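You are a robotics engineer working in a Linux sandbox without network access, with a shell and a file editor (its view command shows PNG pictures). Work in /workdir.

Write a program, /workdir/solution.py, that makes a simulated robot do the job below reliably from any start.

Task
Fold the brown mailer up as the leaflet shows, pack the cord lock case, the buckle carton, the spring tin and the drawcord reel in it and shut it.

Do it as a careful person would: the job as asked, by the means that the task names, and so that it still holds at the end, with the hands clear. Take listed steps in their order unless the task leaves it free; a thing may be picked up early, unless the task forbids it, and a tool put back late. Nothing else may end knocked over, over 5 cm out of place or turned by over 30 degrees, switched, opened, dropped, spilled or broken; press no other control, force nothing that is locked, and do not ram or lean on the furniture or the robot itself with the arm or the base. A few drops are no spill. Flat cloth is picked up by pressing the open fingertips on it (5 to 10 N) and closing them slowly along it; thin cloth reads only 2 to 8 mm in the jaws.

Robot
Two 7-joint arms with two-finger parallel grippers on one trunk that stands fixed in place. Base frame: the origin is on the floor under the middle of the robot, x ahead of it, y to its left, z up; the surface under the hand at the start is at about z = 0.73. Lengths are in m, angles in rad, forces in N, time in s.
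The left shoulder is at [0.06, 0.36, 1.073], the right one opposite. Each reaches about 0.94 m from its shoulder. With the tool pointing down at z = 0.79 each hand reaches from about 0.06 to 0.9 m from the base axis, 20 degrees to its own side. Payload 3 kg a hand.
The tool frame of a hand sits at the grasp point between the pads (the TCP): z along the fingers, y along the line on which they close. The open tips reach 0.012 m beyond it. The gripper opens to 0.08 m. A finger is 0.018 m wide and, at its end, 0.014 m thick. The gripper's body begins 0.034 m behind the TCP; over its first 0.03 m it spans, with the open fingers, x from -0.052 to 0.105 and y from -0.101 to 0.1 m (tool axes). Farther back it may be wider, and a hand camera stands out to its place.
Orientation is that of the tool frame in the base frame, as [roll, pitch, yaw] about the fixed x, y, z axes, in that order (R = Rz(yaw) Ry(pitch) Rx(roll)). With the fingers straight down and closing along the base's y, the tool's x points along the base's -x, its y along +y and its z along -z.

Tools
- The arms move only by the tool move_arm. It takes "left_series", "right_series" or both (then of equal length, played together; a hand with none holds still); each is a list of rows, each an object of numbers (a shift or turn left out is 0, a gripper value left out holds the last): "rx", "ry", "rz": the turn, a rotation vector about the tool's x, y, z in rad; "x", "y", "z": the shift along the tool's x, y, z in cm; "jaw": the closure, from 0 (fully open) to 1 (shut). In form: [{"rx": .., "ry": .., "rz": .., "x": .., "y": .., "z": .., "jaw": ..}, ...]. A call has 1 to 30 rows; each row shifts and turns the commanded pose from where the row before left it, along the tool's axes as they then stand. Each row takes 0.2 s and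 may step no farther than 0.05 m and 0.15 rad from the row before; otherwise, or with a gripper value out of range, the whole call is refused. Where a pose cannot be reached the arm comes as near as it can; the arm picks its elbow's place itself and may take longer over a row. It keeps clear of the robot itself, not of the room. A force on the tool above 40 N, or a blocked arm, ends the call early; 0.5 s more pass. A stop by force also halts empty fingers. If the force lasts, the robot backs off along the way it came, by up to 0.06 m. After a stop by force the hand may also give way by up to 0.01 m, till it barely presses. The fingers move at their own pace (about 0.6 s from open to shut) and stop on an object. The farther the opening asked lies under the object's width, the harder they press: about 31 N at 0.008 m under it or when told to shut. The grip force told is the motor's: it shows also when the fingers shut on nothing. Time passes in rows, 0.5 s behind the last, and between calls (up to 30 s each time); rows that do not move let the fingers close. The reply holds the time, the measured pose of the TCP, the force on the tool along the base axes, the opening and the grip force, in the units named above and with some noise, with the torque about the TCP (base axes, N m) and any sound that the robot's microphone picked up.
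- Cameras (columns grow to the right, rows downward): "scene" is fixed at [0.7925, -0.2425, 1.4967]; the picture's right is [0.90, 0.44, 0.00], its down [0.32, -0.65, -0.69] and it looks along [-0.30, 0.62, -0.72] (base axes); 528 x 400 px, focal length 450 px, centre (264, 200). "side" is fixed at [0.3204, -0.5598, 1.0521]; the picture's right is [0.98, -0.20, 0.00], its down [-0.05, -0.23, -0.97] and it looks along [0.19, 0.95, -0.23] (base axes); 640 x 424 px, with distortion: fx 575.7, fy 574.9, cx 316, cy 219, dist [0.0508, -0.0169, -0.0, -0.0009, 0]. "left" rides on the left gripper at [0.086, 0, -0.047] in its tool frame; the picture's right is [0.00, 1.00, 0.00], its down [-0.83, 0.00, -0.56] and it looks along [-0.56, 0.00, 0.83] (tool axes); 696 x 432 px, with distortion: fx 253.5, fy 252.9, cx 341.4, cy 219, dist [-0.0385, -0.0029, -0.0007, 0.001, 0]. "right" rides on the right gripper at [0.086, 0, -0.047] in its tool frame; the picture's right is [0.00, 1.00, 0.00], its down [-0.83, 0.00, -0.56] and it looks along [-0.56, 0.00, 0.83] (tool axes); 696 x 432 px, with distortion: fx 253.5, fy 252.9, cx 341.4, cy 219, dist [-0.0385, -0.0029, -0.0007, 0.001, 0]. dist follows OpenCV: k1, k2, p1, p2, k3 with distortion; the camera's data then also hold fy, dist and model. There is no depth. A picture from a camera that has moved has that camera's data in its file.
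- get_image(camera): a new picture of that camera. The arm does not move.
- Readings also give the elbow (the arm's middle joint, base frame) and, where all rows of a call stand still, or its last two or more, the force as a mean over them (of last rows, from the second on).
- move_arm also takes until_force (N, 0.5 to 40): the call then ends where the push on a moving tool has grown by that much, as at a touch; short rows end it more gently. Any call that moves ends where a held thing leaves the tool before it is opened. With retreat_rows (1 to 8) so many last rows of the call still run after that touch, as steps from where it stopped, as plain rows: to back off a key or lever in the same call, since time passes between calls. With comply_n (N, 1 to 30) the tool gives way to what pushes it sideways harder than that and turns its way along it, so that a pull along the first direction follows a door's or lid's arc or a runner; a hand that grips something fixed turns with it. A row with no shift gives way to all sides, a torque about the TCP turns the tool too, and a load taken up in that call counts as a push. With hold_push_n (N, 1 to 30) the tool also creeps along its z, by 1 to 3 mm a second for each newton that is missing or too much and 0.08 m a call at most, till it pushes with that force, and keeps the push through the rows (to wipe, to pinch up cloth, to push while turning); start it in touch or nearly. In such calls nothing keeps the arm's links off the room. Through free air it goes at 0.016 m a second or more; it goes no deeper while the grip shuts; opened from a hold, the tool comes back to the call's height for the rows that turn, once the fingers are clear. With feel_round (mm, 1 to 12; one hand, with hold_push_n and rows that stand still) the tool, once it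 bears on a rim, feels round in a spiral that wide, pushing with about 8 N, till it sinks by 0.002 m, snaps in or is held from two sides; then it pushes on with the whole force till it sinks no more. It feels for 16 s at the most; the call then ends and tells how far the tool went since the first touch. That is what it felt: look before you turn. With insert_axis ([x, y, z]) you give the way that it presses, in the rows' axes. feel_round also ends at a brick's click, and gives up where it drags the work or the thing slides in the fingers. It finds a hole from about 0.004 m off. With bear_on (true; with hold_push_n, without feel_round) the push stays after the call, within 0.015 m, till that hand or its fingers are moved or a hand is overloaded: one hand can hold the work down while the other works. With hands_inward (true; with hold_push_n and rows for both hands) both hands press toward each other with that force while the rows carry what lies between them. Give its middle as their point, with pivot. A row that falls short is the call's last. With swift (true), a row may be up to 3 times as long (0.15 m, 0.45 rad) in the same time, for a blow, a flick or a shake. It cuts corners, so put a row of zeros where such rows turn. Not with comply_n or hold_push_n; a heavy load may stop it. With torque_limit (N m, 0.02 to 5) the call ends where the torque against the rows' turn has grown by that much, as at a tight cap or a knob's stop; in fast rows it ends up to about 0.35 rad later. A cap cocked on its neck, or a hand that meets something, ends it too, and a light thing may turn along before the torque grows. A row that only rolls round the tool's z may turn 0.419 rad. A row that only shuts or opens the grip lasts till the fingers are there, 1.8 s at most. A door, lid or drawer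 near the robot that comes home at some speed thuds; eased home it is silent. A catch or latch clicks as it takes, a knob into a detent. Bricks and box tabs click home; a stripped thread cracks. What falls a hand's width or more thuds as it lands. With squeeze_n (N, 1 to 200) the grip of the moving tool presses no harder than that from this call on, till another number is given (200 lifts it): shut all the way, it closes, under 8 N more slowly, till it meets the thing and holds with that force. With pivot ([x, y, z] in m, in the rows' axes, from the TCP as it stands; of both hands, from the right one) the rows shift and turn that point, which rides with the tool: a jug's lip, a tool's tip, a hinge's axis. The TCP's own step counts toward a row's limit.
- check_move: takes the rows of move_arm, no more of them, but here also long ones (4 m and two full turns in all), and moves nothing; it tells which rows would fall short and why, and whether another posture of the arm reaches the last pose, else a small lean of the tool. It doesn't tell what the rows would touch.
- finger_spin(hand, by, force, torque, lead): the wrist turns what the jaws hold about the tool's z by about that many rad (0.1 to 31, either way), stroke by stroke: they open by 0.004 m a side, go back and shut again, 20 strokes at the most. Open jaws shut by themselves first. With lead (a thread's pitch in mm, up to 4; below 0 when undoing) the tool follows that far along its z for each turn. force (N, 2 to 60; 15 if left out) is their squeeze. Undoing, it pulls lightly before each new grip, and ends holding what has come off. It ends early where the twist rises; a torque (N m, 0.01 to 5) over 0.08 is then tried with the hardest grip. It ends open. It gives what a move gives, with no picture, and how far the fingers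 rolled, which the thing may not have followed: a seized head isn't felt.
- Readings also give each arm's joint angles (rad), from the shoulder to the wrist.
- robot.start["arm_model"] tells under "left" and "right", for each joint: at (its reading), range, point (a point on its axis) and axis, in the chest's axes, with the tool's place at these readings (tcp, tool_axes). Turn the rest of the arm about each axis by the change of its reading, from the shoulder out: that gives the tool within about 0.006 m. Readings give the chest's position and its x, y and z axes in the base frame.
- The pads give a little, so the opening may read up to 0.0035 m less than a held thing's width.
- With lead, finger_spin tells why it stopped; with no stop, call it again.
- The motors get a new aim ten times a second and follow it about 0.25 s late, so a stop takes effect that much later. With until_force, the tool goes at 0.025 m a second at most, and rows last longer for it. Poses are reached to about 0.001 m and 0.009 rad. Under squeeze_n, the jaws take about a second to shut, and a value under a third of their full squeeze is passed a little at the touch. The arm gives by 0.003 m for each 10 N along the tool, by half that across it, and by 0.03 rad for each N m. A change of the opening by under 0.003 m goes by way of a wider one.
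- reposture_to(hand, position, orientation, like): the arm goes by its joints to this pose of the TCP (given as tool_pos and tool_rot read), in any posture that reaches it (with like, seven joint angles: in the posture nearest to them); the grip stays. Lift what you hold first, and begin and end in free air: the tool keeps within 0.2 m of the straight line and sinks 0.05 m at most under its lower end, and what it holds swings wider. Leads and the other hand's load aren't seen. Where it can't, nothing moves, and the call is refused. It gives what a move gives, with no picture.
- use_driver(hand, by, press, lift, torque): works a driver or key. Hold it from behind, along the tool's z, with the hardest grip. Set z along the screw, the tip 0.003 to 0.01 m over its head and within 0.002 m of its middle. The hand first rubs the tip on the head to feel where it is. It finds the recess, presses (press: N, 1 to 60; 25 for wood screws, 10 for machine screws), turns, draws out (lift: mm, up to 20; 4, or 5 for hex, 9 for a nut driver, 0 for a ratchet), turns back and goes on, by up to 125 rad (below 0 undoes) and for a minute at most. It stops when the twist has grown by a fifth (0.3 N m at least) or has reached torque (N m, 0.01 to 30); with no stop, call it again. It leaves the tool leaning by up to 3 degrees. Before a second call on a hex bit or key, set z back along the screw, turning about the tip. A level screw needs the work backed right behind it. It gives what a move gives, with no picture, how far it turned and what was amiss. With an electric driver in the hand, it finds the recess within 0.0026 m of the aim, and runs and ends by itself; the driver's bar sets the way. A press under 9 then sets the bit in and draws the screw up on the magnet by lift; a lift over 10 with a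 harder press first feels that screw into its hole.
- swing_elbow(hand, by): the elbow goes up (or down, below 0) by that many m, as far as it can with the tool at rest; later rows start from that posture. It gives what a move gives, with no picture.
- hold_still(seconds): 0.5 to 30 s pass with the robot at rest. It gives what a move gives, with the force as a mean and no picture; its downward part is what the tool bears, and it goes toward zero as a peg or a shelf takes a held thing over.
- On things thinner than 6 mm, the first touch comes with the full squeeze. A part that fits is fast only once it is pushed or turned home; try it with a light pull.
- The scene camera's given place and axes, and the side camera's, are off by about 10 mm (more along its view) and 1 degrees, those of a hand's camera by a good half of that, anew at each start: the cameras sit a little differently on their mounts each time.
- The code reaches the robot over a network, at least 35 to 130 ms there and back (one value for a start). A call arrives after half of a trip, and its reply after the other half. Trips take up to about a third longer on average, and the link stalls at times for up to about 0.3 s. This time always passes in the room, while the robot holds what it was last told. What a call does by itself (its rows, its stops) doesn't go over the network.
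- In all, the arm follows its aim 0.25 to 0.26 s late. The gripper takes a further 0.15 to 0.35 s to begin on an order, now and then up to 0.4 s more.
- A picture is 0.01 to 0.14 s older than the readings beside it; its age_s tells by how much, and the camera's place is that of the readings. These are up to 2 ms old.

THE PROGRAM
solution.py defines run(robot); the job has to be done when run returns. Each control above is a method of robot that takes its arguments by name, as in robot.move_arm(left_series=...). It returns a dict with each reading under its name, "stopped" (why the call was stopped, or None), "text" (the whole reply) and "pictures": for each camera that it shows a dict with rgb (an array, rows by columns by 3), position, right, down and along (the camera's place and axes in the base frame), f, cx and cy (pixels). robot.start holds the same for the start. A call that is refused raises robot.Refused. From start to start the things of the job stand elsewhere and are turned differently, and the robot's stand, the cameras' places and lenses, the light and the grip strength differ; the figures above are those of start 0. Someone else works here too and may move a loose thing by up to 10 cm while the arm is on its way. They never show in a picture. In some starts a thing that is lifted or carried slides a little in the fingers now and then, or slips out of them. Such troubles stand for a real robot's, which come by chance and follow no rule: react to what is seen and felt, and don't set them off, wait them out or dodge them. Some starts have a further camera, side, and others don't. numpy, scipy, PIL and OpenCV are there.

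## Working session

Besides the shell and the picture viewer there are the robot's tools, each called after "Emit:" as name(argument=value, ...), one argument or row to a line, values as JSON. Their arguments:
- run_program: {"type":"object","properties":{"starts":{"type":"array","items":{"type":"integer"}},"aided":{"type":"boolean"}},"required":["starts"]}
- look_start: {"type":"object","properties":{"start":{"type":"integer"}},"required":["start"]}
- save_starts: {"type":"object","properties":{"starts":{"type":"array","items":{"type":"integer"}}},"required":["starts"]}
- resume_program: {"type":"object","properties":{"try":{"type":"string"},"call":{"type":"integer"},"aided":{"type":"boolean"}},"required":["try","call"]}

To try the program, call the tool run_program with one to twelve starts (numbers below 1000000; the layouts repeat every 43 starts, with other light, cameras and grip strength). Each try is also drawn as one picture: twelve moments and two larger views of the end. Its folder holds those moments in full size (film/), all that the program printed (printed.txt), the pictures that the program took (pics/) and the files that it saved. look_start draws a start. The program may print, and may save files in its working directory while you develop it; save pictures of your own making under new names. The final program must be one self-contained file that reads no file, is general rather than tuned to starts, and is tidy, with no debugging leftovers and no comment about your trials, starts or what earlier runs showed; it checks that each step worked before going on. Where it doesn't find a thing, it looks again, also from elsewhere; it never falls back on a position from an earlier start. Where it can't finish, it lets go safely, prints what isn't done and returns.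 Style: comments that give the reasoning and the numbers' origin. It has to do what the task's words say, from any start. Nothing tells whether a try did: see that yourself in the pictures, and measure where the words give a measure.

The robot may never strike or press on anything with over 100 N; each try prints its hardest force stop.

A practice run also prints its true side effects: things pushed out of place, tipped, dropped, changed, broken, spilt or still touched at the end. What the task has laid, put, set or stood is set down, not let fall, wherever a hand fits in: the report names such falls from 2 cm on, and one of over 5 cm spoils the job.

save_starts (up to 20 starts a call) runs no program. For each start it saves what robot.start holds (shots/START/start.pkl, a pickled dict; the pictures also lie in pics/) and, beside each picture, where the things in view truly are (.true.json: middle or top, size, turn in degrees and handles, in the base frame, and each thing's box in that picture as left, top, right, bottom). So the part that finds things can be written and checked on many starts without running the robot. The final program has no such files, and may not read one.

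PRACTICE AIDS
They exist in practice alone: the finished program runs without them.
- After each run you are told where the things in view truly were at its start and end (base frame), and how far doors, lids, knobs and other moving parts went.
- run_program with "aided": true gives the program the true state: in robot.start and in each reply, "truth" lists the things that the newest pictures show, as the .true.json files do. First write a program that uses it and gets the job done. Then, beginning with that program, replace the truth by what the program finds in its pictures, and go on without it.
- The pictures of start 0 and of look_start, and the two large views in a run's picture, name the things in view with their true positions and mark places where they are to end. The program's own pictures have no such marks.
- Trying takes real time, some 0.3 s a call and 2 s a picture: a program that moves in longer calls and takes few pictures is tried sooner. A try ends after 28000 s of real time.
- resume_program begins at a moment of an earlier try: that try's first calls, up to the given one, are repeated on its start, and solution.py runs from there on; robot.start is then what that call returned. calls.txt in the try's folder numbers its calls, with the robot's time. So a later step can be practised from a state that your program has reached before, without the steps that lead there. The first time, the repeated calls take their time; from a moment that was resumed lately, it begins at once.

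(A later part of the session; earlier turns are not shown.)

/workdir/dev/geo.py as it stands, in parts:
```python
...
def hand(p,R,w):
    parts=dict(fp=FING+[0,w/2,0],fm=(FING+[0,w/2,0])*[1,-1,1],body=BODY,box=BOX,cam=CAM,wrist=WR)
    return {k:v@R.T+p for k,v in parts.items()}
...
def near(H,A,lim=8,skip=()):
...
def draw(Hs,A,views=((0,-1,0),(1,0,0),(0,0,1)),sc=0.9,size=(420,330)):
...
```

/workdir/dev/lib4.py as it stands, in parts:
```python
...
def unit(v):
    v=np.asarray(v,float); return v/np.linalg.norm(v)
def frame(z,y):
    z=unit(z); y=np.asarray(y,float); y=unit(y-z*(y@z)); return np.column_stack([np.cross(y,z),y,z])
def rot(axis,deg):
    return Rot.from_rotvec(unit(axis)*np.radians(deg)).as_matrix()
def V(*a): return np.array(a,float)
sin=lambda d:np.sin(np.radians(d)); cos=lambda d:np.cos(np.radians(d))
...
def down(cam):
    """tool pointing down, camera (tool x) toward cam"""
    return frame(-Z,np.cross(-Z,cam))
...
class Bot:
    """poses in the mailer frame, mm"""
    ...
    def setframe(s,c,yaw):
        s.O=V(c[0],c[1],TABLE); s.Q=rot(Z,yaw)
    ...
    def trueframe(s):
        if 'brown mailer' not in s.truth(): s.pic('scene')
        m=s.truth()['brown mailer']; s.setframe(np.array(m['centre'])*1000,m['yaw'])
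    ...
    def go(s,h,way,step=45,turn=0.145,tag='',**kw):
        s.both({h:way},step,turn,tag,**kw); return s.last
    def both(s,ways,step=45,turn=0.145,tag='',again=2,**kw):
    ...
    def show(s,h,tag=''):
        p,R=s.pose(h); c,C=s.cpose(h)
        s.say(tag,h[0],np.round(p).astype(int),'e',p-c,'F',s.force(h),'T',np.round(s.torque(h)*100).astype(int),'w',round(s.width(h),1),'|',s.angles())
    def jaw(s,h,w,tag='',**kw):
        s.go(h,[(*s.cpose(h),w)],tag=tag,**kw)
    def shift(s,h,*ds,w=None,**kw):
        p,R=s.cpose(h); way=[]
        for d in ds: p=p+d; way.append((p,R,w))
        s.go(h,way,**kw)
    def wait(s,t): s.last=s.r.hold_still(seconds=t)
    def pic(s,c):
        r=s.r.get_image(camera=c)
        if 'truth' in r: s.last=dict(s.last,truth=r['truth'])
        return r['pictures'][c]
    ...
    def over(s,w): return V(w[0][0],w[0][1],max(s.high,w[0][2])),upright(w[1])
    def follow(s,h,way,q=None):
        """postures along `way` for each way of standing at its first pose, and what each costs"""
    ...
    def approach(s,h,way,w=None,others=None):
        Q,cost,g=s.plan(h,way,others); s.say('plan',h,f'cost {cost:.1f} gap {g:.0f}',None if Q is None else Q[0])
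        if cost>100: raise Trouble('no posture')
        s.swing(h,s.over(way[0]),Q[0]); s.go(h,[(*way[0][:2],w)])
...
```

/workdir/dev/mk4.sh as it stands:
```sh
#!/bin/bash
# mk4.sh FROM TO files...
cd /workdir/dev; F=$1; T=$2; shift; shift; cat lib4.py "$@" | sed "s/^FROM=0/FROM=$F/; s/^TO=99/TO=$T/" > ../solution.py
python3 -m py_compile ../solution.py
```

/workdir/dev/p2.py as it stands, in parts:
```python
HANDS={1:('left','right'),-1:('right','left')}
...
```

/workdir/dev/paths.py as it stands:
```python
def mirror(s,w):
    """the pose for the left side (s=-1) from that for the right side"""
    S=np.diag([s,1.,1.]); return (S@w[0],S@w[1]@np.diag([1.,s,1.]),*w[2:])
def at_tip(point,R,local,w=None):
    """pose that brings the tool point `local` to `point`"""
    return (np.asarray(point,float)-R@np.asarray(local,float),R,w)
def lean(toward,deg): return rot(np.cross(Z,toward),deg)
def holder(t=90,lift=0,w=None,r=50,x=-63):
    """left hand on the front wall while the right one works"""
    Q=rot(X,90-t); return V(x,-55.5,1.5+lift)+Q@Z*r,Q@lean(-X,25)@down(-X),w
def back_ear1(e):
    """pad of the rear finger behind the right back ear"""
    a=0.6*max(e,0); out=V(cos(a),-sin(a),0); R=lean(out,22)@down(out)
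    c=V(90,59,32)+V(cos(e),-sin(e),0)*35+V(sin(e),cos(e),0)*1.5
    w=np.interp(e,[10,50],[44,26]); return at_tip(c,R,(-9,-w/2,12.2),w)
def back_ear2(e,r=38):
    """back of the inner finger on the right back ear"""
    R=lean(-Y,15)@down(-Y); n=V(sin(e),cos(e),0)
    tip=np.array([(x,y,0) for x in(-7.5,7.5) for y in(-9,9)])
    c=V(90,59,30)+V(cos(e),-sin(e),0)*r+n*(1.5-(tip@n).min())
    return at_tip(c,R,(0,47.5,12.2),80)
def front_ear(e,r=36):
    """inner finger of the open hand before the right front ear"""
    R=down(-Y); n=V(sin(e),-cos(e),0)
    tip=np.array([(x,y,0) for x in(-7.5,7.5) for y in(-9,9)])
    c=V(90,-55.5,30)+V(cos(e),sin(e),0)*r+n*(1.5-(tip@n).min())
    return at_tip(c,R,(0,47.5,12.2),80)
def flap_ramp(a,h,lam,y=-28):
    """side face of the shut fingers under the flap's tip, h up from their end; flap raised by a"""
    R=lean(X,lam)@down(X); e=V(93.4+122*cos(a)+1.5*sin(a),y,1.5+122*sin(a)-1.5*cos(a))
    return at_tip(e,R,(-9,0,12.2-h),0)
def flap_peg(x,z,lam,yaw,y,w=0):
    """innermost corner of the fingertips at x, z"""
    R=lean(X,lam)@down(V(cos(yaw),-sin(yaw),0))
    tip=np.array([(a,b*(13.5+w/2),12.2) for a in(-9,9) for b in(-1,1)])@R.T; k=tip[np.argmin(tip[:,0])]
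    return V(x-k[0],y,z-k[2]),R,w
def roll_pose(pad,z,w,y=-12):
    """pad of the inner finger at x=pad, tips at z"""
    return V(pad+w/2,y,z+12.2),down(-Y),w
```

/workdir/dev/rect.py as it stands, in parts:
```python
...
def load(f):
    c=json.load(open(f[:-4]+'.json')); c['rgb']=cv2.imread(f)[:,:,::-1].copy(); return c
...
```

View /tmp/m.png

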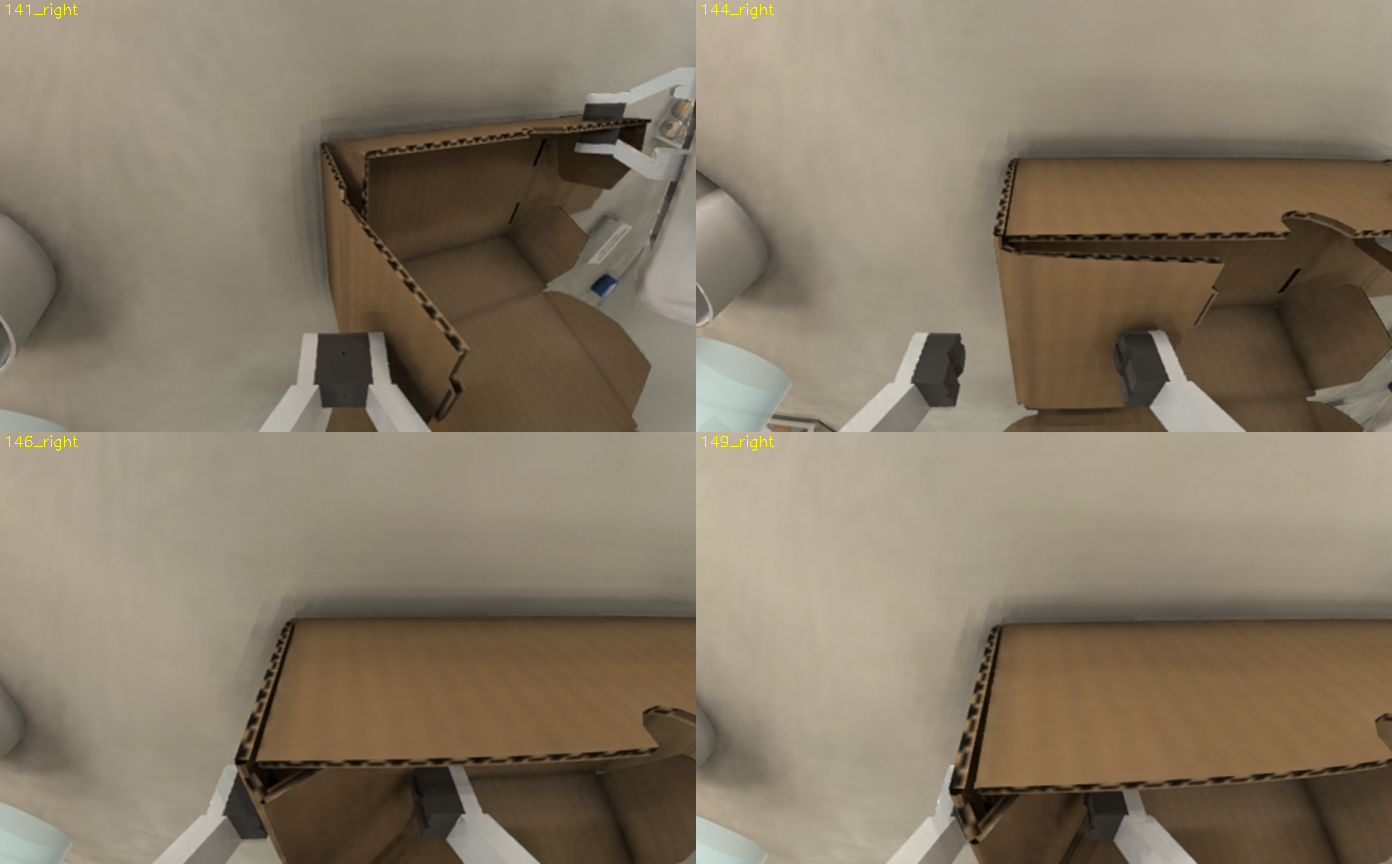

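```bash
cd /workdir/dev; cat >> paths.py <<'EOF'
def lid_grip(t,out=0,dz=0,dy=0,w=None):
    """left hand on the lid's upper left corner, the lid standing at t"""
    Q=rot(X,t); d=unit([1,-1,0])
    return V(0,55.5+dy,1.5+dz)+Q@(V(-74,157.5,0)-out*d),Q@frame(d,Z),w
def corner_pose(n,t,zi,w,lam=0,phi=35):
    """outer pad's lower edge at n, t (out from, and along, the front right corner's diagonal); inner fingertip at height zi"""
    N=V(cos(phi),-sin(phi),0); T=V(sin(phi),cos(phi),0); R=lean(N,lam)@down(-T)
    return at_tip(V(94.9,-55.5,zi-w*sin(lam))+n*N+t*T,R,(0,-w/2,12.2),w)
EOF
cat > t2.py <<'EOF'
import sys,pickle,numpy as np,geo,cv2
g={}; exec(open('lib4.py').read()+open('paths.py').read()+open('p1.py').read()+open('p2.py').read(),g); globals().update(g)
class R0:
    Refused=Exception; start=pickle.load(open('/workdir/shots/0/start.pkl','rb'))
b=Bot(R0); b.high=300; b.wall=600
K=[flap_peg(*a) for a in((165,75,35,60,-28),(135,91,35,90,-28),(120,94,30,110,-30),(95,96,18,125,-34))]+[corner_pose(*a) for a in((48,11,98,68,12),(33,1,88,68,12),(24,-6,76,68,12),(16,-12,63,68,12),(16,-12,57,68,12),(0,-2,57,60,12),(0,-2,46,58,6),(0,-2,35,56,0),(0,-2,28,40,0),(0,-2,24,22,0))]
for x,y in [(440,120),(490,120),(490,175),(490,20),(560,120),(600,120)]:
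    b.setframe((x,y),-90); o=f'{x} {y}: '
    for s in(1,-1):
        gg,h=HANDS[s]; m=lambda way:[mirror(s,w) for w in way]
        for k,hh,w in (('lid',gg,m([lid_grip(72,60),lid_grip(72),lid_grip(92)])),('K',h,m(K))):
            Q,c=b.follow(hh,[b.over(w[0])]+w); o+=f'{k}{hh[0]}={c.min() if len(c) else 999:5.1f} '
    print(o)
A=dict(F=90,B=90,rO=90,rP=70,rI=20,rfe=90,rbe=90,lO=44,lfe=80,lbe=80)
H=geo.hand(*lid_grip(90)[:2],3); print(geo.near(H,A,12))
for w in K[3:]:
    G=geo.hand(*w); tip=w[0]+w[1]@V(0,w[2]/2,12.2); print(tip,geo.near(G,A,10),geo.hh(H,G))
cv2.imwrite('/tmp/g.png',geo.draw([H,geo.hand(*K[9])],A))
EOF
python3 t2.py
```

```text
440 120: lidl=  2.2 Kr=  1.5 lidr= 10.5 Kl=  2.9 
490 120: lidl=  1.5 Kr=  1.0 lidr=  5.4 Kl=  0.4 
490 175: lidl=  0.1 Kr=  0.9 lidr=  9.3 Kl=  0.5 
490 20: lidl=  1.7 Kr=  0.3 lidr=  1.7 Kl=  0.3 
560 120: lidl=  0.4 Kr=  0.4 lidr=  3.3 Kl=  0.3 
600 120: lidl=  0.3 Kr=  0.4 lidr=  3.8 Kl=  0.3 
fp-L:-16 fm-L:0 fp-T:-2 fm-T:0 body-T:7 fp-lW:-3 fm-lW:0
[110.4 -34.   91. ] body-T:6 hands 101 cam/body
[ 86.  -35.9  98. ]  hands 109 fp/body
[ 68.  -35.5  88. ]  hands 94 fp/body
[ 56.6 -36.   76. ]  hands 85 fp/body
[ 46.6 -36.4  63. ] fp-rI:-21 hands 80 fp/body
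[ 46.6 -36.4  57. ] fp-F:10 fp-rI:-21 hands 81 fp/body
[ 45.7 -23.5  57. ] fm-F:3 fm-rO:0 fm-rP:6 fp-rI:-22 fm-rfe:3 hands 69 fp/body
[ 46.5 -24.1  46. ] fm-F:3 fm-rO:0 fm-rP:5 fp-rI:-24 fm-rfe:3 hands 63 fp/body
[ 47.9 -25.   35. ] fm-F:3 fm-rO:0 fm-rP:5 fp-rI:-21 fm-rfe:3 hands 56 fp/body
[ 61.  -34.2  28. ] fm-F:3 fm-rO:0 fm-rP:8 fp-rI:-29 fm-rfe:3 hands 64 fp/body
[ 75.7 -44.5  24. ] fp-F:2 fm-F:3 fm-rO:0 body-rP:7 fp-rI:-27 body-rI:7 fp-rfe:7 fm-rfe:3 hands 74 fp/body
```

View /tmp/g.png

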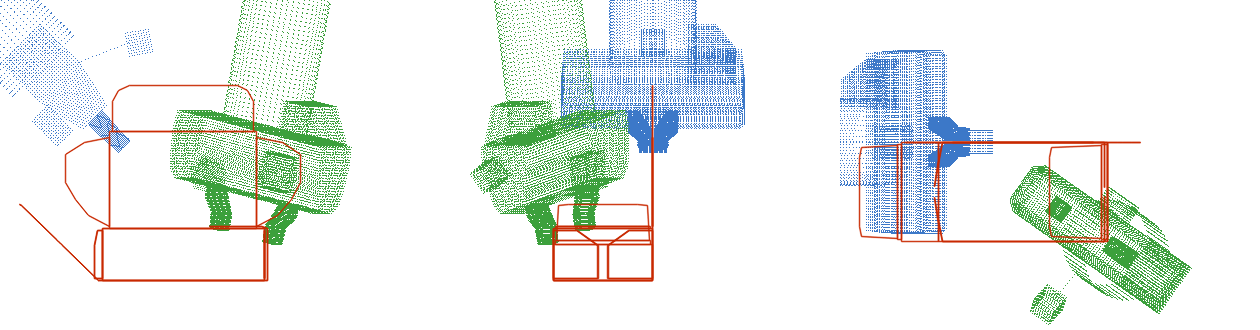

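```bash
cd /workdir/dev; sed -i 's/^def front_ear(e,r=36):/def front_ear(e,y0=-55.5,r=36):/; s/c=V(90,-55.5,30)+V(cos(e),sin(e),0)/c=V(90,y0,30)+V(cos(e),sin(e),0)/' paths.py; cat > p2.py <<'EOF'
def moved(w,*d): return (w[0]+V(*d),*w[1:])
def left(way): return [mirror(-1,w) for w in way]
def hold_front(b,to=None,lo=80):
    h='right'; m=lambda *a,**k:mirror(-1,holder(*a,**k))
    b.approach(h,[m(lo,r=100),m(lo),m(90),m(70,85)],50)
    b.go(h,[m(lo),m(90)],step=15,turn=0.06); b.jaw(h,0,tag='pinch')
    if to: b.setframe(to,-90); b.go(h,[m(90,1)],step=15,tag='slid')
    b.go(h,[m(90,-3.5)]*2,step=2,tag='press')
def ears(b,s,y0):
    h='right' if s>0 else 'left'; m=lambda way:[mirror(s,w) for w in way]
    one=m([moved(back_ear1(-12),45,0,30),moved(back_ear1(-12),30,0,0),back_ear1(-12)]+[back_ear1(e) for e in range(0,81,10)])
    back=m([back_ear1(e) for e in range(60,19,-20)]+[moved(back_ear1(20),40,-10,10),moved(back_ear1(20),60,-20,60)])
    two=m([moved(back_ear2(28),35,-10,50),moved(back_ear2(28),30,0,0)]+[back_ear2(e) for e in range(28,149,10)])
    ret=m([back_ear2(e) for e in range(138,57,-20)]+[moved(back_ear2(58),20,0,0),moved(back_ear2(58),20,-10,48)])
    fr=m([moved(front_ear(-15,y0-6),0,0,48),front_ear(-15,y0-6)]+[front_ear(e,y0) for e in range(0,146,12)])
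    out=m([front_ear(e,y0) for e in range(120,59,-20)]+[moved(front_ear(60,y0),30,0,60)])
    b.approach(h,one+back+two+ret+fr+out,44)
    b.go(h,one[:3]); b.go(h,one[3:],step=10,tag='be1'); b.go(h,back+two[:2])
    b.go(h,two[2:],step=10,tag='be2'); b.go(h,ret+fr[:2])
    b.go(h,fr[2:],step=10,tag='fe'); b.go(h,out,tag='fe free')
LIFTS=np.array([85,80,73,65,55,45,35,25,15,7,0,-3.5])
def ramp(hz,y):
    return [moved(flap_ramp(a,22,np.interp(a,[0,25],[30,35]),y),3,0,z) for a,z in zip(np.degrees(np.arcsin((hz[0]-hz)/122)),hz)]
@stage
def left_side(b):
    b.high=300; b.trueframe(); hold_front(b,(490,YC)); b.trueframe(); ears(b,-1,-55.5)
    rp=left(ramp(np.maximum(0,LIFTS-27.5*np.minimum(.36,LIFTS/111)),-28)); ins=[moved(rp[0],-28,0,40),moved(rp[0],-28,0,0),rp[0]]
    up=left([flap_ramp(a,22,35) for a in range(44,57,6)]+[flap_peg(95+98*cos(a),1.5+98*sin(a),35,0,-28) for a in range(64,95,6)])
    b.go('right',left([holder(90,3),holder(76,20),holder(68,85)]),step=20,turn=0.1,tag='lift')
    b.approach('left',ins+rp+up,0); b.go('left',ins[1:],step=15,tag='under')
    b.both({'right':left([holder(np.interp(l,[0,40],[78,68]),l) for l in LIFTS]),'left':rp},step=12,tag='lower')
    b.go('left',up,step=12,tag='up'); b.wait(2); b.go('left',up[::-2]+[moved(up[0],-30,0,0)],step=30,tag='free')
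@stage
def take_lid(b):
    b.high=300; b.trueframe()
    b.approach('left',[lid_grip(73,70),lid_grip(73),lid_grip(92),lid_grip(70,dz=85)],60)
    b.go('right',left([holder(90,-3.5)]),turn=0.07)
    b.go('left',[lid_grip(73),lid_grip(82)],step=15); b.jaw('left',0,tag='lid'); b.go('left',[lid_grip(82,dz=-4)]*2,step=2,tag='press')
    b.go('right',left([holder(90),holder(76)]),turn=0.07); b.jaw('right',50); b.go('right',left([holder(76,r=110)]),tag='let go'); b.show('left')
@stage
def right_ears(b):
    b.high=300; ears(b,1,-63); b.show('left')
@stage
def right_flap(b):
    b.high=300; h,g='right','left'
    rp=ramp(np.maximum(0,LIFTS-70*np.minimum(.1,LIFTS/111)),-15); ins=[moved(rp[0],28,0,40),moved(rp[0],28,0,0),rp[0]]
    up=[flap_ramp(a,22,35) for a in range(44,61,8)]
    turn=[flap_peg(*a) for a in((135,91,35,30,-25),(128,93,35,60,-25),(120,94,32,90,-28),(107,95,26,110,-30),(95,96,18,125,-34))]
    b.go(g,[lid_grip(82,dz=2),lid_grip(75,dz=25),lid_grip(70,dz=85)],step=20,turn=0.1,tag='lift')
    b.approach(h,ins+rp+up+turn+OVER+ENGAGE+CLOSE,0); b.go(h,ins[1:],step=15,tag='under')
    b.both({g:[lid_grip(np.interp(l,[0,40],[78,70]),dz=l) for l in LIFTS],h:rp},step=12,tag='lower')
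    b.go(h,up+turn,step=10,tag='turn')
    b.go(g,[lid_grip(91,dz=-4)],step=8,tag='lid up')
OVER=[corner_pose(*a) for a in((48,11,98,68,12),(33,1,88,68,12),(24,-6,76,68,12),(16,-12,66,68,12))]
ENGAGE=[corner_pose(*a) for a in((16,-12,61,68,12),(0,-2,60,60,12))]
CLOSE=[corner_pose(*a) for a in((0,-2,46,58,6),(0,-2,35,56,0),(0,-2,28,40,0),(0,-2,24,26,0))]
def straight(phi,y,w,z=24):
    return at_tip(V(94.9+9*sin(phi)*(y>-50),y,z),down(-V(sin(phi),cos(phi),0)),(0,-w/2,12.2),w)
@stage
def right_roll(b):
    h,g='right','left'
    b.go(h,OVER,step=8,tag='over')
    b.go(h,ENGAGE,step=5,tag='engage'); b.pic(h)
    b.go(h,CLOSE[:2],step=4,tag='in'); b.pic(h)
    b.go(h,CLOSE[2:],step=4,tag='close'); b.pic(h); b.show(g)
    b.go(h,[straight(18,-52,24),straight(0,-40,20),straight(0,-25,20)],step=4,turn=0.06,tag='straight'); b.pic(h)
    b.go(h,[roll_pose(90,22,0,-25)]*2,step=3,tag='squeeze')
    b.go(h,[roll_pose(90,17,0,-25)]*2,step=3,tag='down'); b.show(g)
    b.jaw(h,40,tag='open'); b.shift(h,V(0,0,60),tag='off'); b.pic(h)
@stage
def left_roll(b):
    b.high=300; h='left'
    hold_front(b,lo=88); b.go(h,[lid_grip(90)]); b.jaw(h,60); b.go(h,[lid_grip(90,70)],tag='let go'); b.trueframe()
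    up=left([flap_ramp(a,22,np.interp(a,[25,45],[25,35])) for a in range(25,61,7)]); ins=[moved(up[0],-25,0,40),moved(up[0],-25,0,0)]
    turn=left([flap_peg(*a) for a in((135,91,35,30,-25),(128,93,35,60,-20),(120,94,32,90,-12),(107,95,26,90,-12),(95,96,18,90,-12))])
    over=left([roll_pose(*a) for a in((90,98,50),(72,88,50),(60,76,50),(50,63,55))])
    inn=left([roll_pose(*a) for a in((48,50,55),(47,44,50),(47,35,50))])
    shut=left([roll_pose(*a) for a in((52,33,45),(57,28,40),(62,24,35),(67,22,30),(72,22,24),(78,22,18))])
    b.approach(h,ins+up+turn+over+inn+shut,0)
    b.go(h,ins[1:]+up+turn,step=10,tag='turn'); b.go(h,over,step=8,tag='over'); b.go(h,inn,step=5,tag='in'); b.go(h,shut,step=4,tag='shut')
    b.go(h,left([roll_pose(90,22,0)])*2,step=3,tag='squeeze'); b.go(h,left([roll_pose(90,17,0)])*2,step=3,tag='down')
    b.jaw(h,40,tag='open'); b.shift(h,V(0,0,60),tag='off'); b.pic(h)
EOF
./mk4.sh 4 9 paths.py p1.py p2.py; python3 mock.py 0 0.49 0.13 -90 | cut -c1-170 | grep -E "plan|TROUBLE|least|differs|==="
```

```text
[0] === stage 4 left_side t=0 real 0
[0] plan right cost 1.0 gap 259 [ 0.9  0.1 -0.   2.1  0.   1.  -0.7]
[7] plan left cost 3.8 gap 38 [ 0.8 -0.2 -0.7  2.4 -0.2  0.9 -1.3]
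[17] plan left cost 9.3 gap 129 [ 0.  -0.4 -0.   2.6 -0.   0.9 -1.6]
[25] === stage 5 take_lid t=56 real 1
[25] plan left cost 1.6 gap 123 [ 0.3  0.1 -0.1  2.1  0.   1.   1.9]
[35] === stage 6 right_ears t=71 real 2
[35] plan right cost 0.8 gap 73 [-0.6  0.3  1.3  2.  -0.3  1.  -0.8]
[45] === stage 7 right_flap t=98 real 2
[46] plan right cost 0.6 gap 103 [ 0.6 -0.2 -0.1  2.4 -0.   0.9 -1. ]
[53] === stage 8 right_roll t=117 real 3
[67] === stage 9 left_roll t=133 real 3
[67] plan right cost 0.9 gap 80 [ 0.9  0.1 -0.   2.1  0.   1.  -0.7]
[76] plan left cost 5.2 gap 11 [-0.3 -0.4  0.3  2.6  0.2  1.  -1.7]
[89] === end t=170 real 3 F=90 M(0,0,1) y-90 t0
least gap (np.float64(10.642960133243115), 83) cpu 3.250755548477173
```

```bash
cd /workdir; ls; ls dev; wc -l dev/*.py solution.py; ls runs | tail -5
```

```text
__pycache__
dev
pics
runs
shots
solution.py
start0
costmap.py
e1.py
e2.py
e3.py
e4.py
e5.py
e6.py
e7.py
e8.py
e9.py
geo.py
kin.py
lay.py
lib0.py
lib1.py
lib2.py
lib3.py
lib4.py
mk.sh
mk3.sh
mk4.sh
mock.py
mont.py
o1.py
p1.py
p2.py
paths.py
rect.py
rowsof.py
t1.py
t2.py
   23 dev/costmap.py
   36 dev/e1.py
   21 dev/e2.py
   21 dev/e3.py
   18 dev/e4.py
   33 dev/e5.py
   24 dev/e6.py
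   21 dev/e7.py
   52 dev/e8.py
   60 dev/e9.py
   77 dev/geo.py
   18 dev/kin.py
   11 dev/lay.py
   41 dev/lib0.py
   72 dev/lib1.py
  111 dev/lib2.py
  110 dev/lib3.py
  220 dev/lib4.py
   41 dev/mock.py
   15 dev/mont.py
   11 dev/o1.py
   83 dev/p1.py
   82 dev/p2.py
   47 dev/paths.py
   24 dev/rect.py
   23 dev/rowsof.py
    6 dev/t1.py
   18 dev/t2.py
  432 solution.py
 1751 total
031_start0
032_start0
033_start0
034_start0
035_start0
```

```bash
cd /workdir/dev; cat lib4.py
```

```text
import numpy as np, cv2, time, re
from scipy.spatial.transform import Rotation as Rot
np.set_printoptions(precision=1,suppress=True,linewidth=160)
FROM=0
TO=99
def unit(v):
    v=np.asarray(v,float); return v/np.linalg.norm(v)
def frame(z,y):
    z=unit(z); y=np.asarray(y,float); y=unit(y-z*(y@z)); return np.column_stack([np.cross(y,z),y,z])
def rot(axis,deg):
    return Rot.from_rotvec(unit(axis)*np.radians(deg)).as_matrix()
def V(*a): return np.array(a,float)
sin=lambda d:np.sin(np.radians(d)); cos=lambda d:np.cos(np.radians(d))
X,Y,Z=np.eye(3)
def down(cam):
    """tool pointing down, camera (tool x) toward cam"""
    return frame(-Z,np.cross(-Z,cam))
def upright(R):
    """R turned the shortest way till the tool points down"""
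    a=np.cross(R[:,2],-Z); n=np.linalg.norm(a)
    return R if n<1e-6 else rot(a,np.degrees(np.arctan2(n,-R[2,2])))@R
def between(a,b,step,turn,n=1):
    (p,R),(q,Q)=a[:2],b[:2]; rv=Rot.from_matrix(R.T@Q).as_rotvec()
    n=max(n,int(np.ceil(np.linalg.norm(q-p)/step-1e-6)),int(np.ceil(np.linalg.norm(rv)/turn-1e-6)))
    return [(p+(q-p)*i/n,R@Rot.from_rotvec(rv*i/n).as_matrix()) for i in range(1,n+1)]
OTHER={'left':'right','right':'left'}
TABLE=730.
# hand as balls in the tool frame: x, y, z, radius
HAND=np.array([(0,0,-8,22),(0,-45,-12,22),(0,45,-12,22)]+[(0,y,z,r) for y in(-78,-40,0,40,78) for z,r in((-54,26),(-78,31))]
              +[(94,0,-59,22),(60,0,-78,12),(-40,0,-60,22),(0,-68,-122,30),(0,90,-100,20),(0,0,-125,48),(0,0,-170,50),(0,0,-215,55),(0,0,-250,50)],float)
class Arm:
    """one arm's kinematics, for many postures at once; mm, base frame"""
    def __init__(s,m,chest,axes):
        C=np.array(axes).T; place=lambda p:(np.array(p)@C.T+chest)*1000
        s.at=np.array(m['at']); s.lo,s.hi=np.array(m['range']).T; s.pt=place(m['point']); s.tcp=place(m['tcp'])
        s.ax=np.array([unit(C@a) for a in m['axis']]); s.R0=Rot.from_matrix(C@np.array(m['tool_axes']).T).as_matrix()
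        s.K=np.array([np.cross(np.eye(3),a) for a in s.ax]); s.KK=s.K@s.K
    def fk(s,q):
        d=(q-s.at)[:,:,None,None]; r=np.eye(3)+np.sin(d)*s.K+(1-np.cos(d))*s.KK
        R=np.broadcast_to(np.eye(3),(len(q),3,3)); t=np.zeros((len(q),3)); P=[]; A=[]
        for i in range(7):
            P.append(R@s.pt[i]+t); A.append(R@s.ax[i]); R=R@r[:,i]; t=P[-1]-R@s.pt[i]
        return R@s.tcp+t,R@s.R0,np.stack(P,1),np.stack(A,1)
    def solve(s,q,p,R,rounds=4):
        for k in range(rounds+1):
            pp,RR,P,A=s.fk(q); e=np.hstack([(p-pp)/1000,Rot.from_matrix(R@RR.transpose(0,2,1)).as_rotvec()])
            if k==rounds or np.abs(e).max()<2e-4: break
            Jt=np.concatenate([np.cross(A,(pp[:,None]-P)/1000),A],2)
            d=(Jt@np.linalg.solve(Jt.transpose(0,2,1)@Jt+4e-4*np.eye(6),e[:,:,None]))[:,:,0]
            q=np.clip(q+d/np.maximum(1,np.abs(d).max(1,keepdims=True)/0.5),s.lo,s.hi)
        return q,np.linalg.norm(e[:,:3],axis=1)*1000+np.linalg.norm(e[:,3:],axis=1)*100
    def postures(s,p,R):
        d=p-s.pt[0]; az=np.arctan2(d[1],d[0])*s.ax[0][2]
        q=np.array([[az+a,0.3,-0.8*a,2.0,0,0.8,w] for a in np.arange(-1.6,1.7,0.4) for w in(-2.9,-0.8,1.3)])
        q,e=s.solve(np.clip(q,s.lo,s.hi),p,R,25); keep=[]
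        for x in q[e<0.5]:
            if all(np.abs(x-y).max()>0.15 for y in keep): keep.append(x)
        return np.array(keep).reshape(-1,7)
    def balls(s,q):
        p,R,P,A=s.fk(q); sh,el,wr=P[:,1],P[:,3],P[:,5]; fa=A[:,4]*np.sign(np.sum(A[:,4]*(wr-el),1))[:,None]
        c=[sh,(sh+P[:,2])/2,P[:,2],el+45*A[:,3],el-45*A[:,3],wr-280*fa,wr-200*fa]+[wr-t*fa+k*A[:,5] for t in(0,100) for k in(-55,55)]+[wr]
        r=[75,70,65,65,65,65,60,55,55,45,45,60]
        return np.concatenate([np.stack(c,1),p[:,None]+HAND[:,:3]@R.transpose(0,2,1)],1),np.r_[r,HAND[:,3]]
def gap(a,b):
    """least distance between two sets of balls, for each posture of a"""
    (c,r),(d,t)=a,b; d=d.reshape(-1,3); t=np.tile(t,len(d)//len(t))
    return (np.sqrt(np.maximum(0,(c**2).sum(2)[:,:,None]+(d**2).sum(1)-2*c@d.T))-r[:,None]-t).min((1,2))
SHORT={'front wall':'F','back wall':'B','lid':'L','tuck flap':'T'}
for s_,k_ in (('left','l'),('right','r')):
    for a_,b_ in (('outer wall','O'),('wall top','P'),('inner wall','I'),('front ear','fe'),('back ear','be'),('lid wing','W')): SHORT[s_+' '+a_]=k_+b_
class Count:
    def __init__(s,robot): s._r=robot; s.n=0; s.Refused=robot.Refused; s.start=robot.start
    def __getattr__(s,name):
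        def call(**kw):
            s.n+=1; return getattr(s._r,name)(**kw)
        return call
class Trouble(Exception): pass
class Bot:
    """poses in the mailer frame, mm"""
    def __init__(s,robot):
        s.r=Count(robot); s.last=st=s.r.start; s.O=V(0,0,TABLE); s.Q=np.eye(3)
        if 'arm_model' not in st:
            import pickle; st=pickle.load(open('/workdir/shots/0/start.pkl','rb'))
        s.arm={h:Arm(st['arm_model'][h],st['chest position'],st['chest axes']) for h in OTHER}
        s.cmd={h:s.wpose(h) for h in OTHER}; s.high=180; s.wall=545
        for h in OTHER:
            F=np.array(s.last[h+'_ft_force'])
            if F[2]>4: s.cmd[h]=(s.cmd[h][0]-Z*F[2]/2.5,s.cmd[h][1])
    def say(s,*a): print(f'[{s.r.n}]',*a)
    def q(s,h): return np.array([s.last[h+'_joint angles']])
    def wpose(s,h):
        return np.array(s.last[h+'_tool_pos'])*1000,Rot.from_euler('xyz',s.last[h+'_tool_rot']).as_matrix()
    def setframe(s,c,yaw):
        s.O=V(c[0],c[1],TABLE); s.Q=rot(Z,yaw)
    def truth(s):
        t=s.last.get('truth') or []; t=t['things'] if isinstance(t,dict) else t
        return {x['name']:x for x in t}
    def ang(s,k):
        return {SHORT[n[13:]]:t['now'] for n,t in s.truth().items() if 'now' in t and n[13:] in SHORT}.get(k)
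    def trueframe(s):
        if 'brown mailer' not in s.truth(): s.pic('scene')
        m=s.truth()['brown mailer']; s.setframe(np.array(m['centre'])*1000,m['yaw'])
    def angles(s):
        T=s.truth(); o=' '.join(f"{SHORT[n[13:]]}={t['now']:.0f}" for n,t in sorted(T.items()) if 'now' in t and n[13:] in SHORT and abs(t['now'])>0.5)
        if 'brown mailer' in T:
            m=T['brown mailer']; d=s.Q.T@(np.array(m['centre'])*1000-s.O)
            o+=f" M({d[0]:.0f},{d[1]:.0f},{d[2]:.0f}) y{m['yaw']:.0f} t{m['tilt']}"
        return o
    def W(s,p,R,*_): return s.O+s.Q@np.asarray(p,float), s.Q@R
    def M(s,p,R): return s.Q.T@(p-s.O),s.Q.T@R
    def pose(s,h): return s.M(*s.wpose(h))
    def cpose(s,h): return s.M(*s.cmd[h])
    def force(s,h): return s.Q.T@np.array(s.last[h+'_ft_force'])
    def torque(s,h): return s.Q.T@np.array(s.last[h+'_ft_torque'])
    def width(s,h): return s.last[h+'_width']*1000
    def rows(s,ways,step,turn):
        """for each row: the waypoint it leads to, and each hand's row and pose"""
        out=[]; at={h:s.cmd[h] for h in ways}
        for k,ws in enumerate(zip(*ways.values())):
            n=max(len(between(at[h],s.W(*w),step,turn)) for h,w in zip(ways,ws))
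            for tos in zip(*[between(at[h],s.W(*w),step,turn,n) for h,w in zip(ways,ws)]):
                rows={}
                for h,w,to in zip(ways,ws,tos):
                    p,R=at[h]; at[h]=to
                    rows[h]=dict(zip(('x','y','z','rx','ry','rz'),map(float,np.r_[R.T@(to[0]-p)/10,Rot.from_matrix(R.T@to[1]).as_rotvec()])))
                    if len(w)>2 and w[2] is not None: rows[h]['jaw']=float(min(1,max(0,1-w[2]/80)))
                out.append((k,rows,dict(at)))
        return out
    def go(s,h,way,step=45,turn=0.145,tag='',**kw):
        s.both({h:way},step,turn,tag,**kw); return s.last
    def both(s,ways,step=45,turn=0.145,tag='',again=2,**kw):
        rows=s.rows(ways,step,turn)
        for i in range(0,len(rows),30):
            part=rows[i:i+30]
            s.last=s.r.move_arm(**{h+'_series':[r[1][h] for r in part] for h in ways},**kw)
            s.cmd.update(part[-1][2])
            notes=[l for l in s.last['text'].split('\n') if l and not l.startswith(('clock','left_','right_','chest','left joints allow','right joints allow','stopped','stops so far'))]
            if notes: s.say('NOTE',notes)
            if s.last['stopped']:
                s.say('STOP',s.last['stopped'][:90]); was=dict(s.cmd)
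                for h in (ways if 'until_force' in kw else OTHER): s.cmd[h]=s.wpose(h)
                if 'until_force' in kw: break
                for h in OTHER: s.show(h,'stop')
                if not again: raise Trouble('stopped')
                n=re.search(r'row (\d+)',s.last['stopped']); part=part[:int(n[1])] if n else part
                k=min(part,key=lambda r:sum(np.linalg.norm(r[2][h][0]-s.cmd[h][0]) for h in ways))[0]
                for h in OTHER:
                    if h not in ways and np.linalg.norm(was[h][0]-s.cmd[h][0])>3: s.both({h:[s.M(*was[h])]},4,again=0)
                return s.both({h:w[k:] for h,w in ways.items()},step,turn,tag,again-1,**kw)
        for h in ways:
            e=np.linalg.norm(s.pose(h)[0]-s.cpose(h)[0])
            if tag or e>14: s.show(h,tag or 'OFF')
            if e>14: raise Trouble(f'{h} is off, q={np.round(s.q(h),2).tolist()}')
    def show(s,h,tag=''):
        p,R=s.pose(h); c,C=s.cpose(h)
        s.say(tag,h[0],np.round(p).astype(int),'e',p-c,'F',s.force(h),'T',np.round(s.torque(h)*100).astype(int),'w',round(s.width(h),1),'|',s.angles())
    def jaw(s,h,w,tag='',**kw):
        s.go(h,[(*s.cpose(h),w)],tag=tag,**kw)
    def shift(s,h,*ds,w=None,**kw):
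        p,R=s.cpose(h); way=[]
        for d in ds: p=p+d; way.append((p,R,w))
        s.go(h,way,**kw)
    def wait(s,t): s.last=s.r.hold_still(seconds=t)
    def pic(s,c):
        r=s.r.get_image(camera=c)
        if 'truth' in r: s.last=dict(s.last,truth=r['truth'])
        return r['pictures'][c]
    # ---- postures
    def over(s,w): return V(w[0][0],w[0][1],max(s.high,w[0][2])),upright(w[1])
    def follow(s,h,way,q=None):
        """postures along `way` for each way of standing at its first pose, and what each costs"""
        arm=s.arm[h]; at=s.W(*way[0]); q=arm.postures(*at) if q is None else q
        if not len(q): return np.zeros((0,1,7)),np.zeros(0)
        Q=[q]; cost=np.zeros(len(q)); jump=cost.copy()
        for w in way[1:]:
            for at in between(at,s.W(*w),60,0.25):
                q,e=arm.solve(q,*at); cost=np.maximum(cost,np.where(e>1,100+e,0)); jump=np.maximum(jump,np.abs(q-Q[-1]).max(1)); Q.append(q)
        Q=np.stack(Q,1); room=np.minimum(Q-arm.lo,arm.hi-Q).min(1)
        cost+=(np.maximum(0,0.25-room)**2).sum(1)*200+np.maximum(0,jump-0.45)*20+np.abs(Q[:,:,2]).mean(1)*2
        return Q,cost+s.fixtures(h,Q)
    def fixtures(s,h,Q):
        n,m,_=Q.shape; c,r=s.arm[h].balls(Q.reshape(-1,7)); c,r=c[:,1:],r[1:]; foot=s.arm[h].pt[0]
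        g=np.minimum(s.wall-c[:,:,1],np.hypot(c[:,:,0]+30,c[:,:,1])-40)-r
        own=np.linalg.norm(c[:,6:]-np.c_[np.tile(foot[:2],(n*m,1)),np.full(n*m,1000.)][:,None],axis=2)-r[6:]-90
        return np.maximum(0,20-np.minimum(g.min(1),own.min(1)).reshape(n,m).min(1))**2/100
    def clear(s,h,Q,other):
        n,m,_=Q.shape; return gap(s.arm[h].balls(Q.reshape(-1,7)),other).reshape(n,m).min(1)
    def plan(s,h,way,others=None):
        way=[s.over(way[0])]+list(way); Q,cost=s.follow(h,way)
        if not len(Q): return None,1e9,0
        o=OTHER[h]; others=s.arm[o].balls(s.q(o)) if others is None else others
        g=s.clear(h,Q,others); cost=cost+np.maximum(0,40-g)**2/200+np.abs(Q[:,0]-s.q(h)).max(1)*0.2
        k=np.argmin(cost); return Q[k],cost[k],g[k]
    def swept(s,h,way):
        return s.arm[h].balls(s.follow(h,[s.cpose(h)]+way,s.q(h))[0][0])
    def rise(s,h):
        p,R=s.cpose(h)
        if p[2]<s.high-1: s.go(h,[(V(p[0],p[1],s.high),R)])
    def swing(s,h,w,q):
        s.rise(h); p,R=s.W(*w)
        s.last=s.r.reposture_to(hand=h,position=(p/1000).tolist(),orientation=Rot.from_matrix(R).as_euler('xyz').tolist(),like=q.tolist())
        s.cmd[h]=(p,R)
        if s.last['stopped']: s.say('STOP',s.last['stopped'],s.q(h)); raise Trouble('reposture')
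        if np.abs(s.q(h)[0]-q).max()>0.1: s.say('posture differs',s.q(h)[0],q)
    def approach(s,h,way,w=None,others=None):
        Q,cost,g=s.plan(h,way,others); s.say('plan',h,f'cost {cost:.1f} gap {g:.0f}',None if Q is None else Q[0])
        if cost>100: raise Trouble('no posture')
        s.swing(h,s.over(way[0]),Q[0]); s.go(h,[(*way[0][:2],w)])
    def park(s,h):
        w=s.M(V(400,400 if h=='left' else -250,TABLE+300),down(-X)); Q,cost,g=s.plan(h,[w]); s.swing(h,w,Q[0])
STAGES=[]
def stage(f): STAGES.append(f); return f
def run(robot):
    t0=time.time(); b=Bot(robot); b.trueframe()
    try:
        for i,f in enumerate(STAGES):
            if FROM<=i<=TO:
                b.say(f'=== stage {i} {f.__name__} t={b.last["clock"]:.0f} real {time.time()-t0:.0f}'); f(b)
    except Trouble as e: b.say('TROUBLE',e); b.pic('side')
    b.say(f'=== end t={b.last["clock"]:.0f} real {time.time()-t0:.0f}',b.angles())
```

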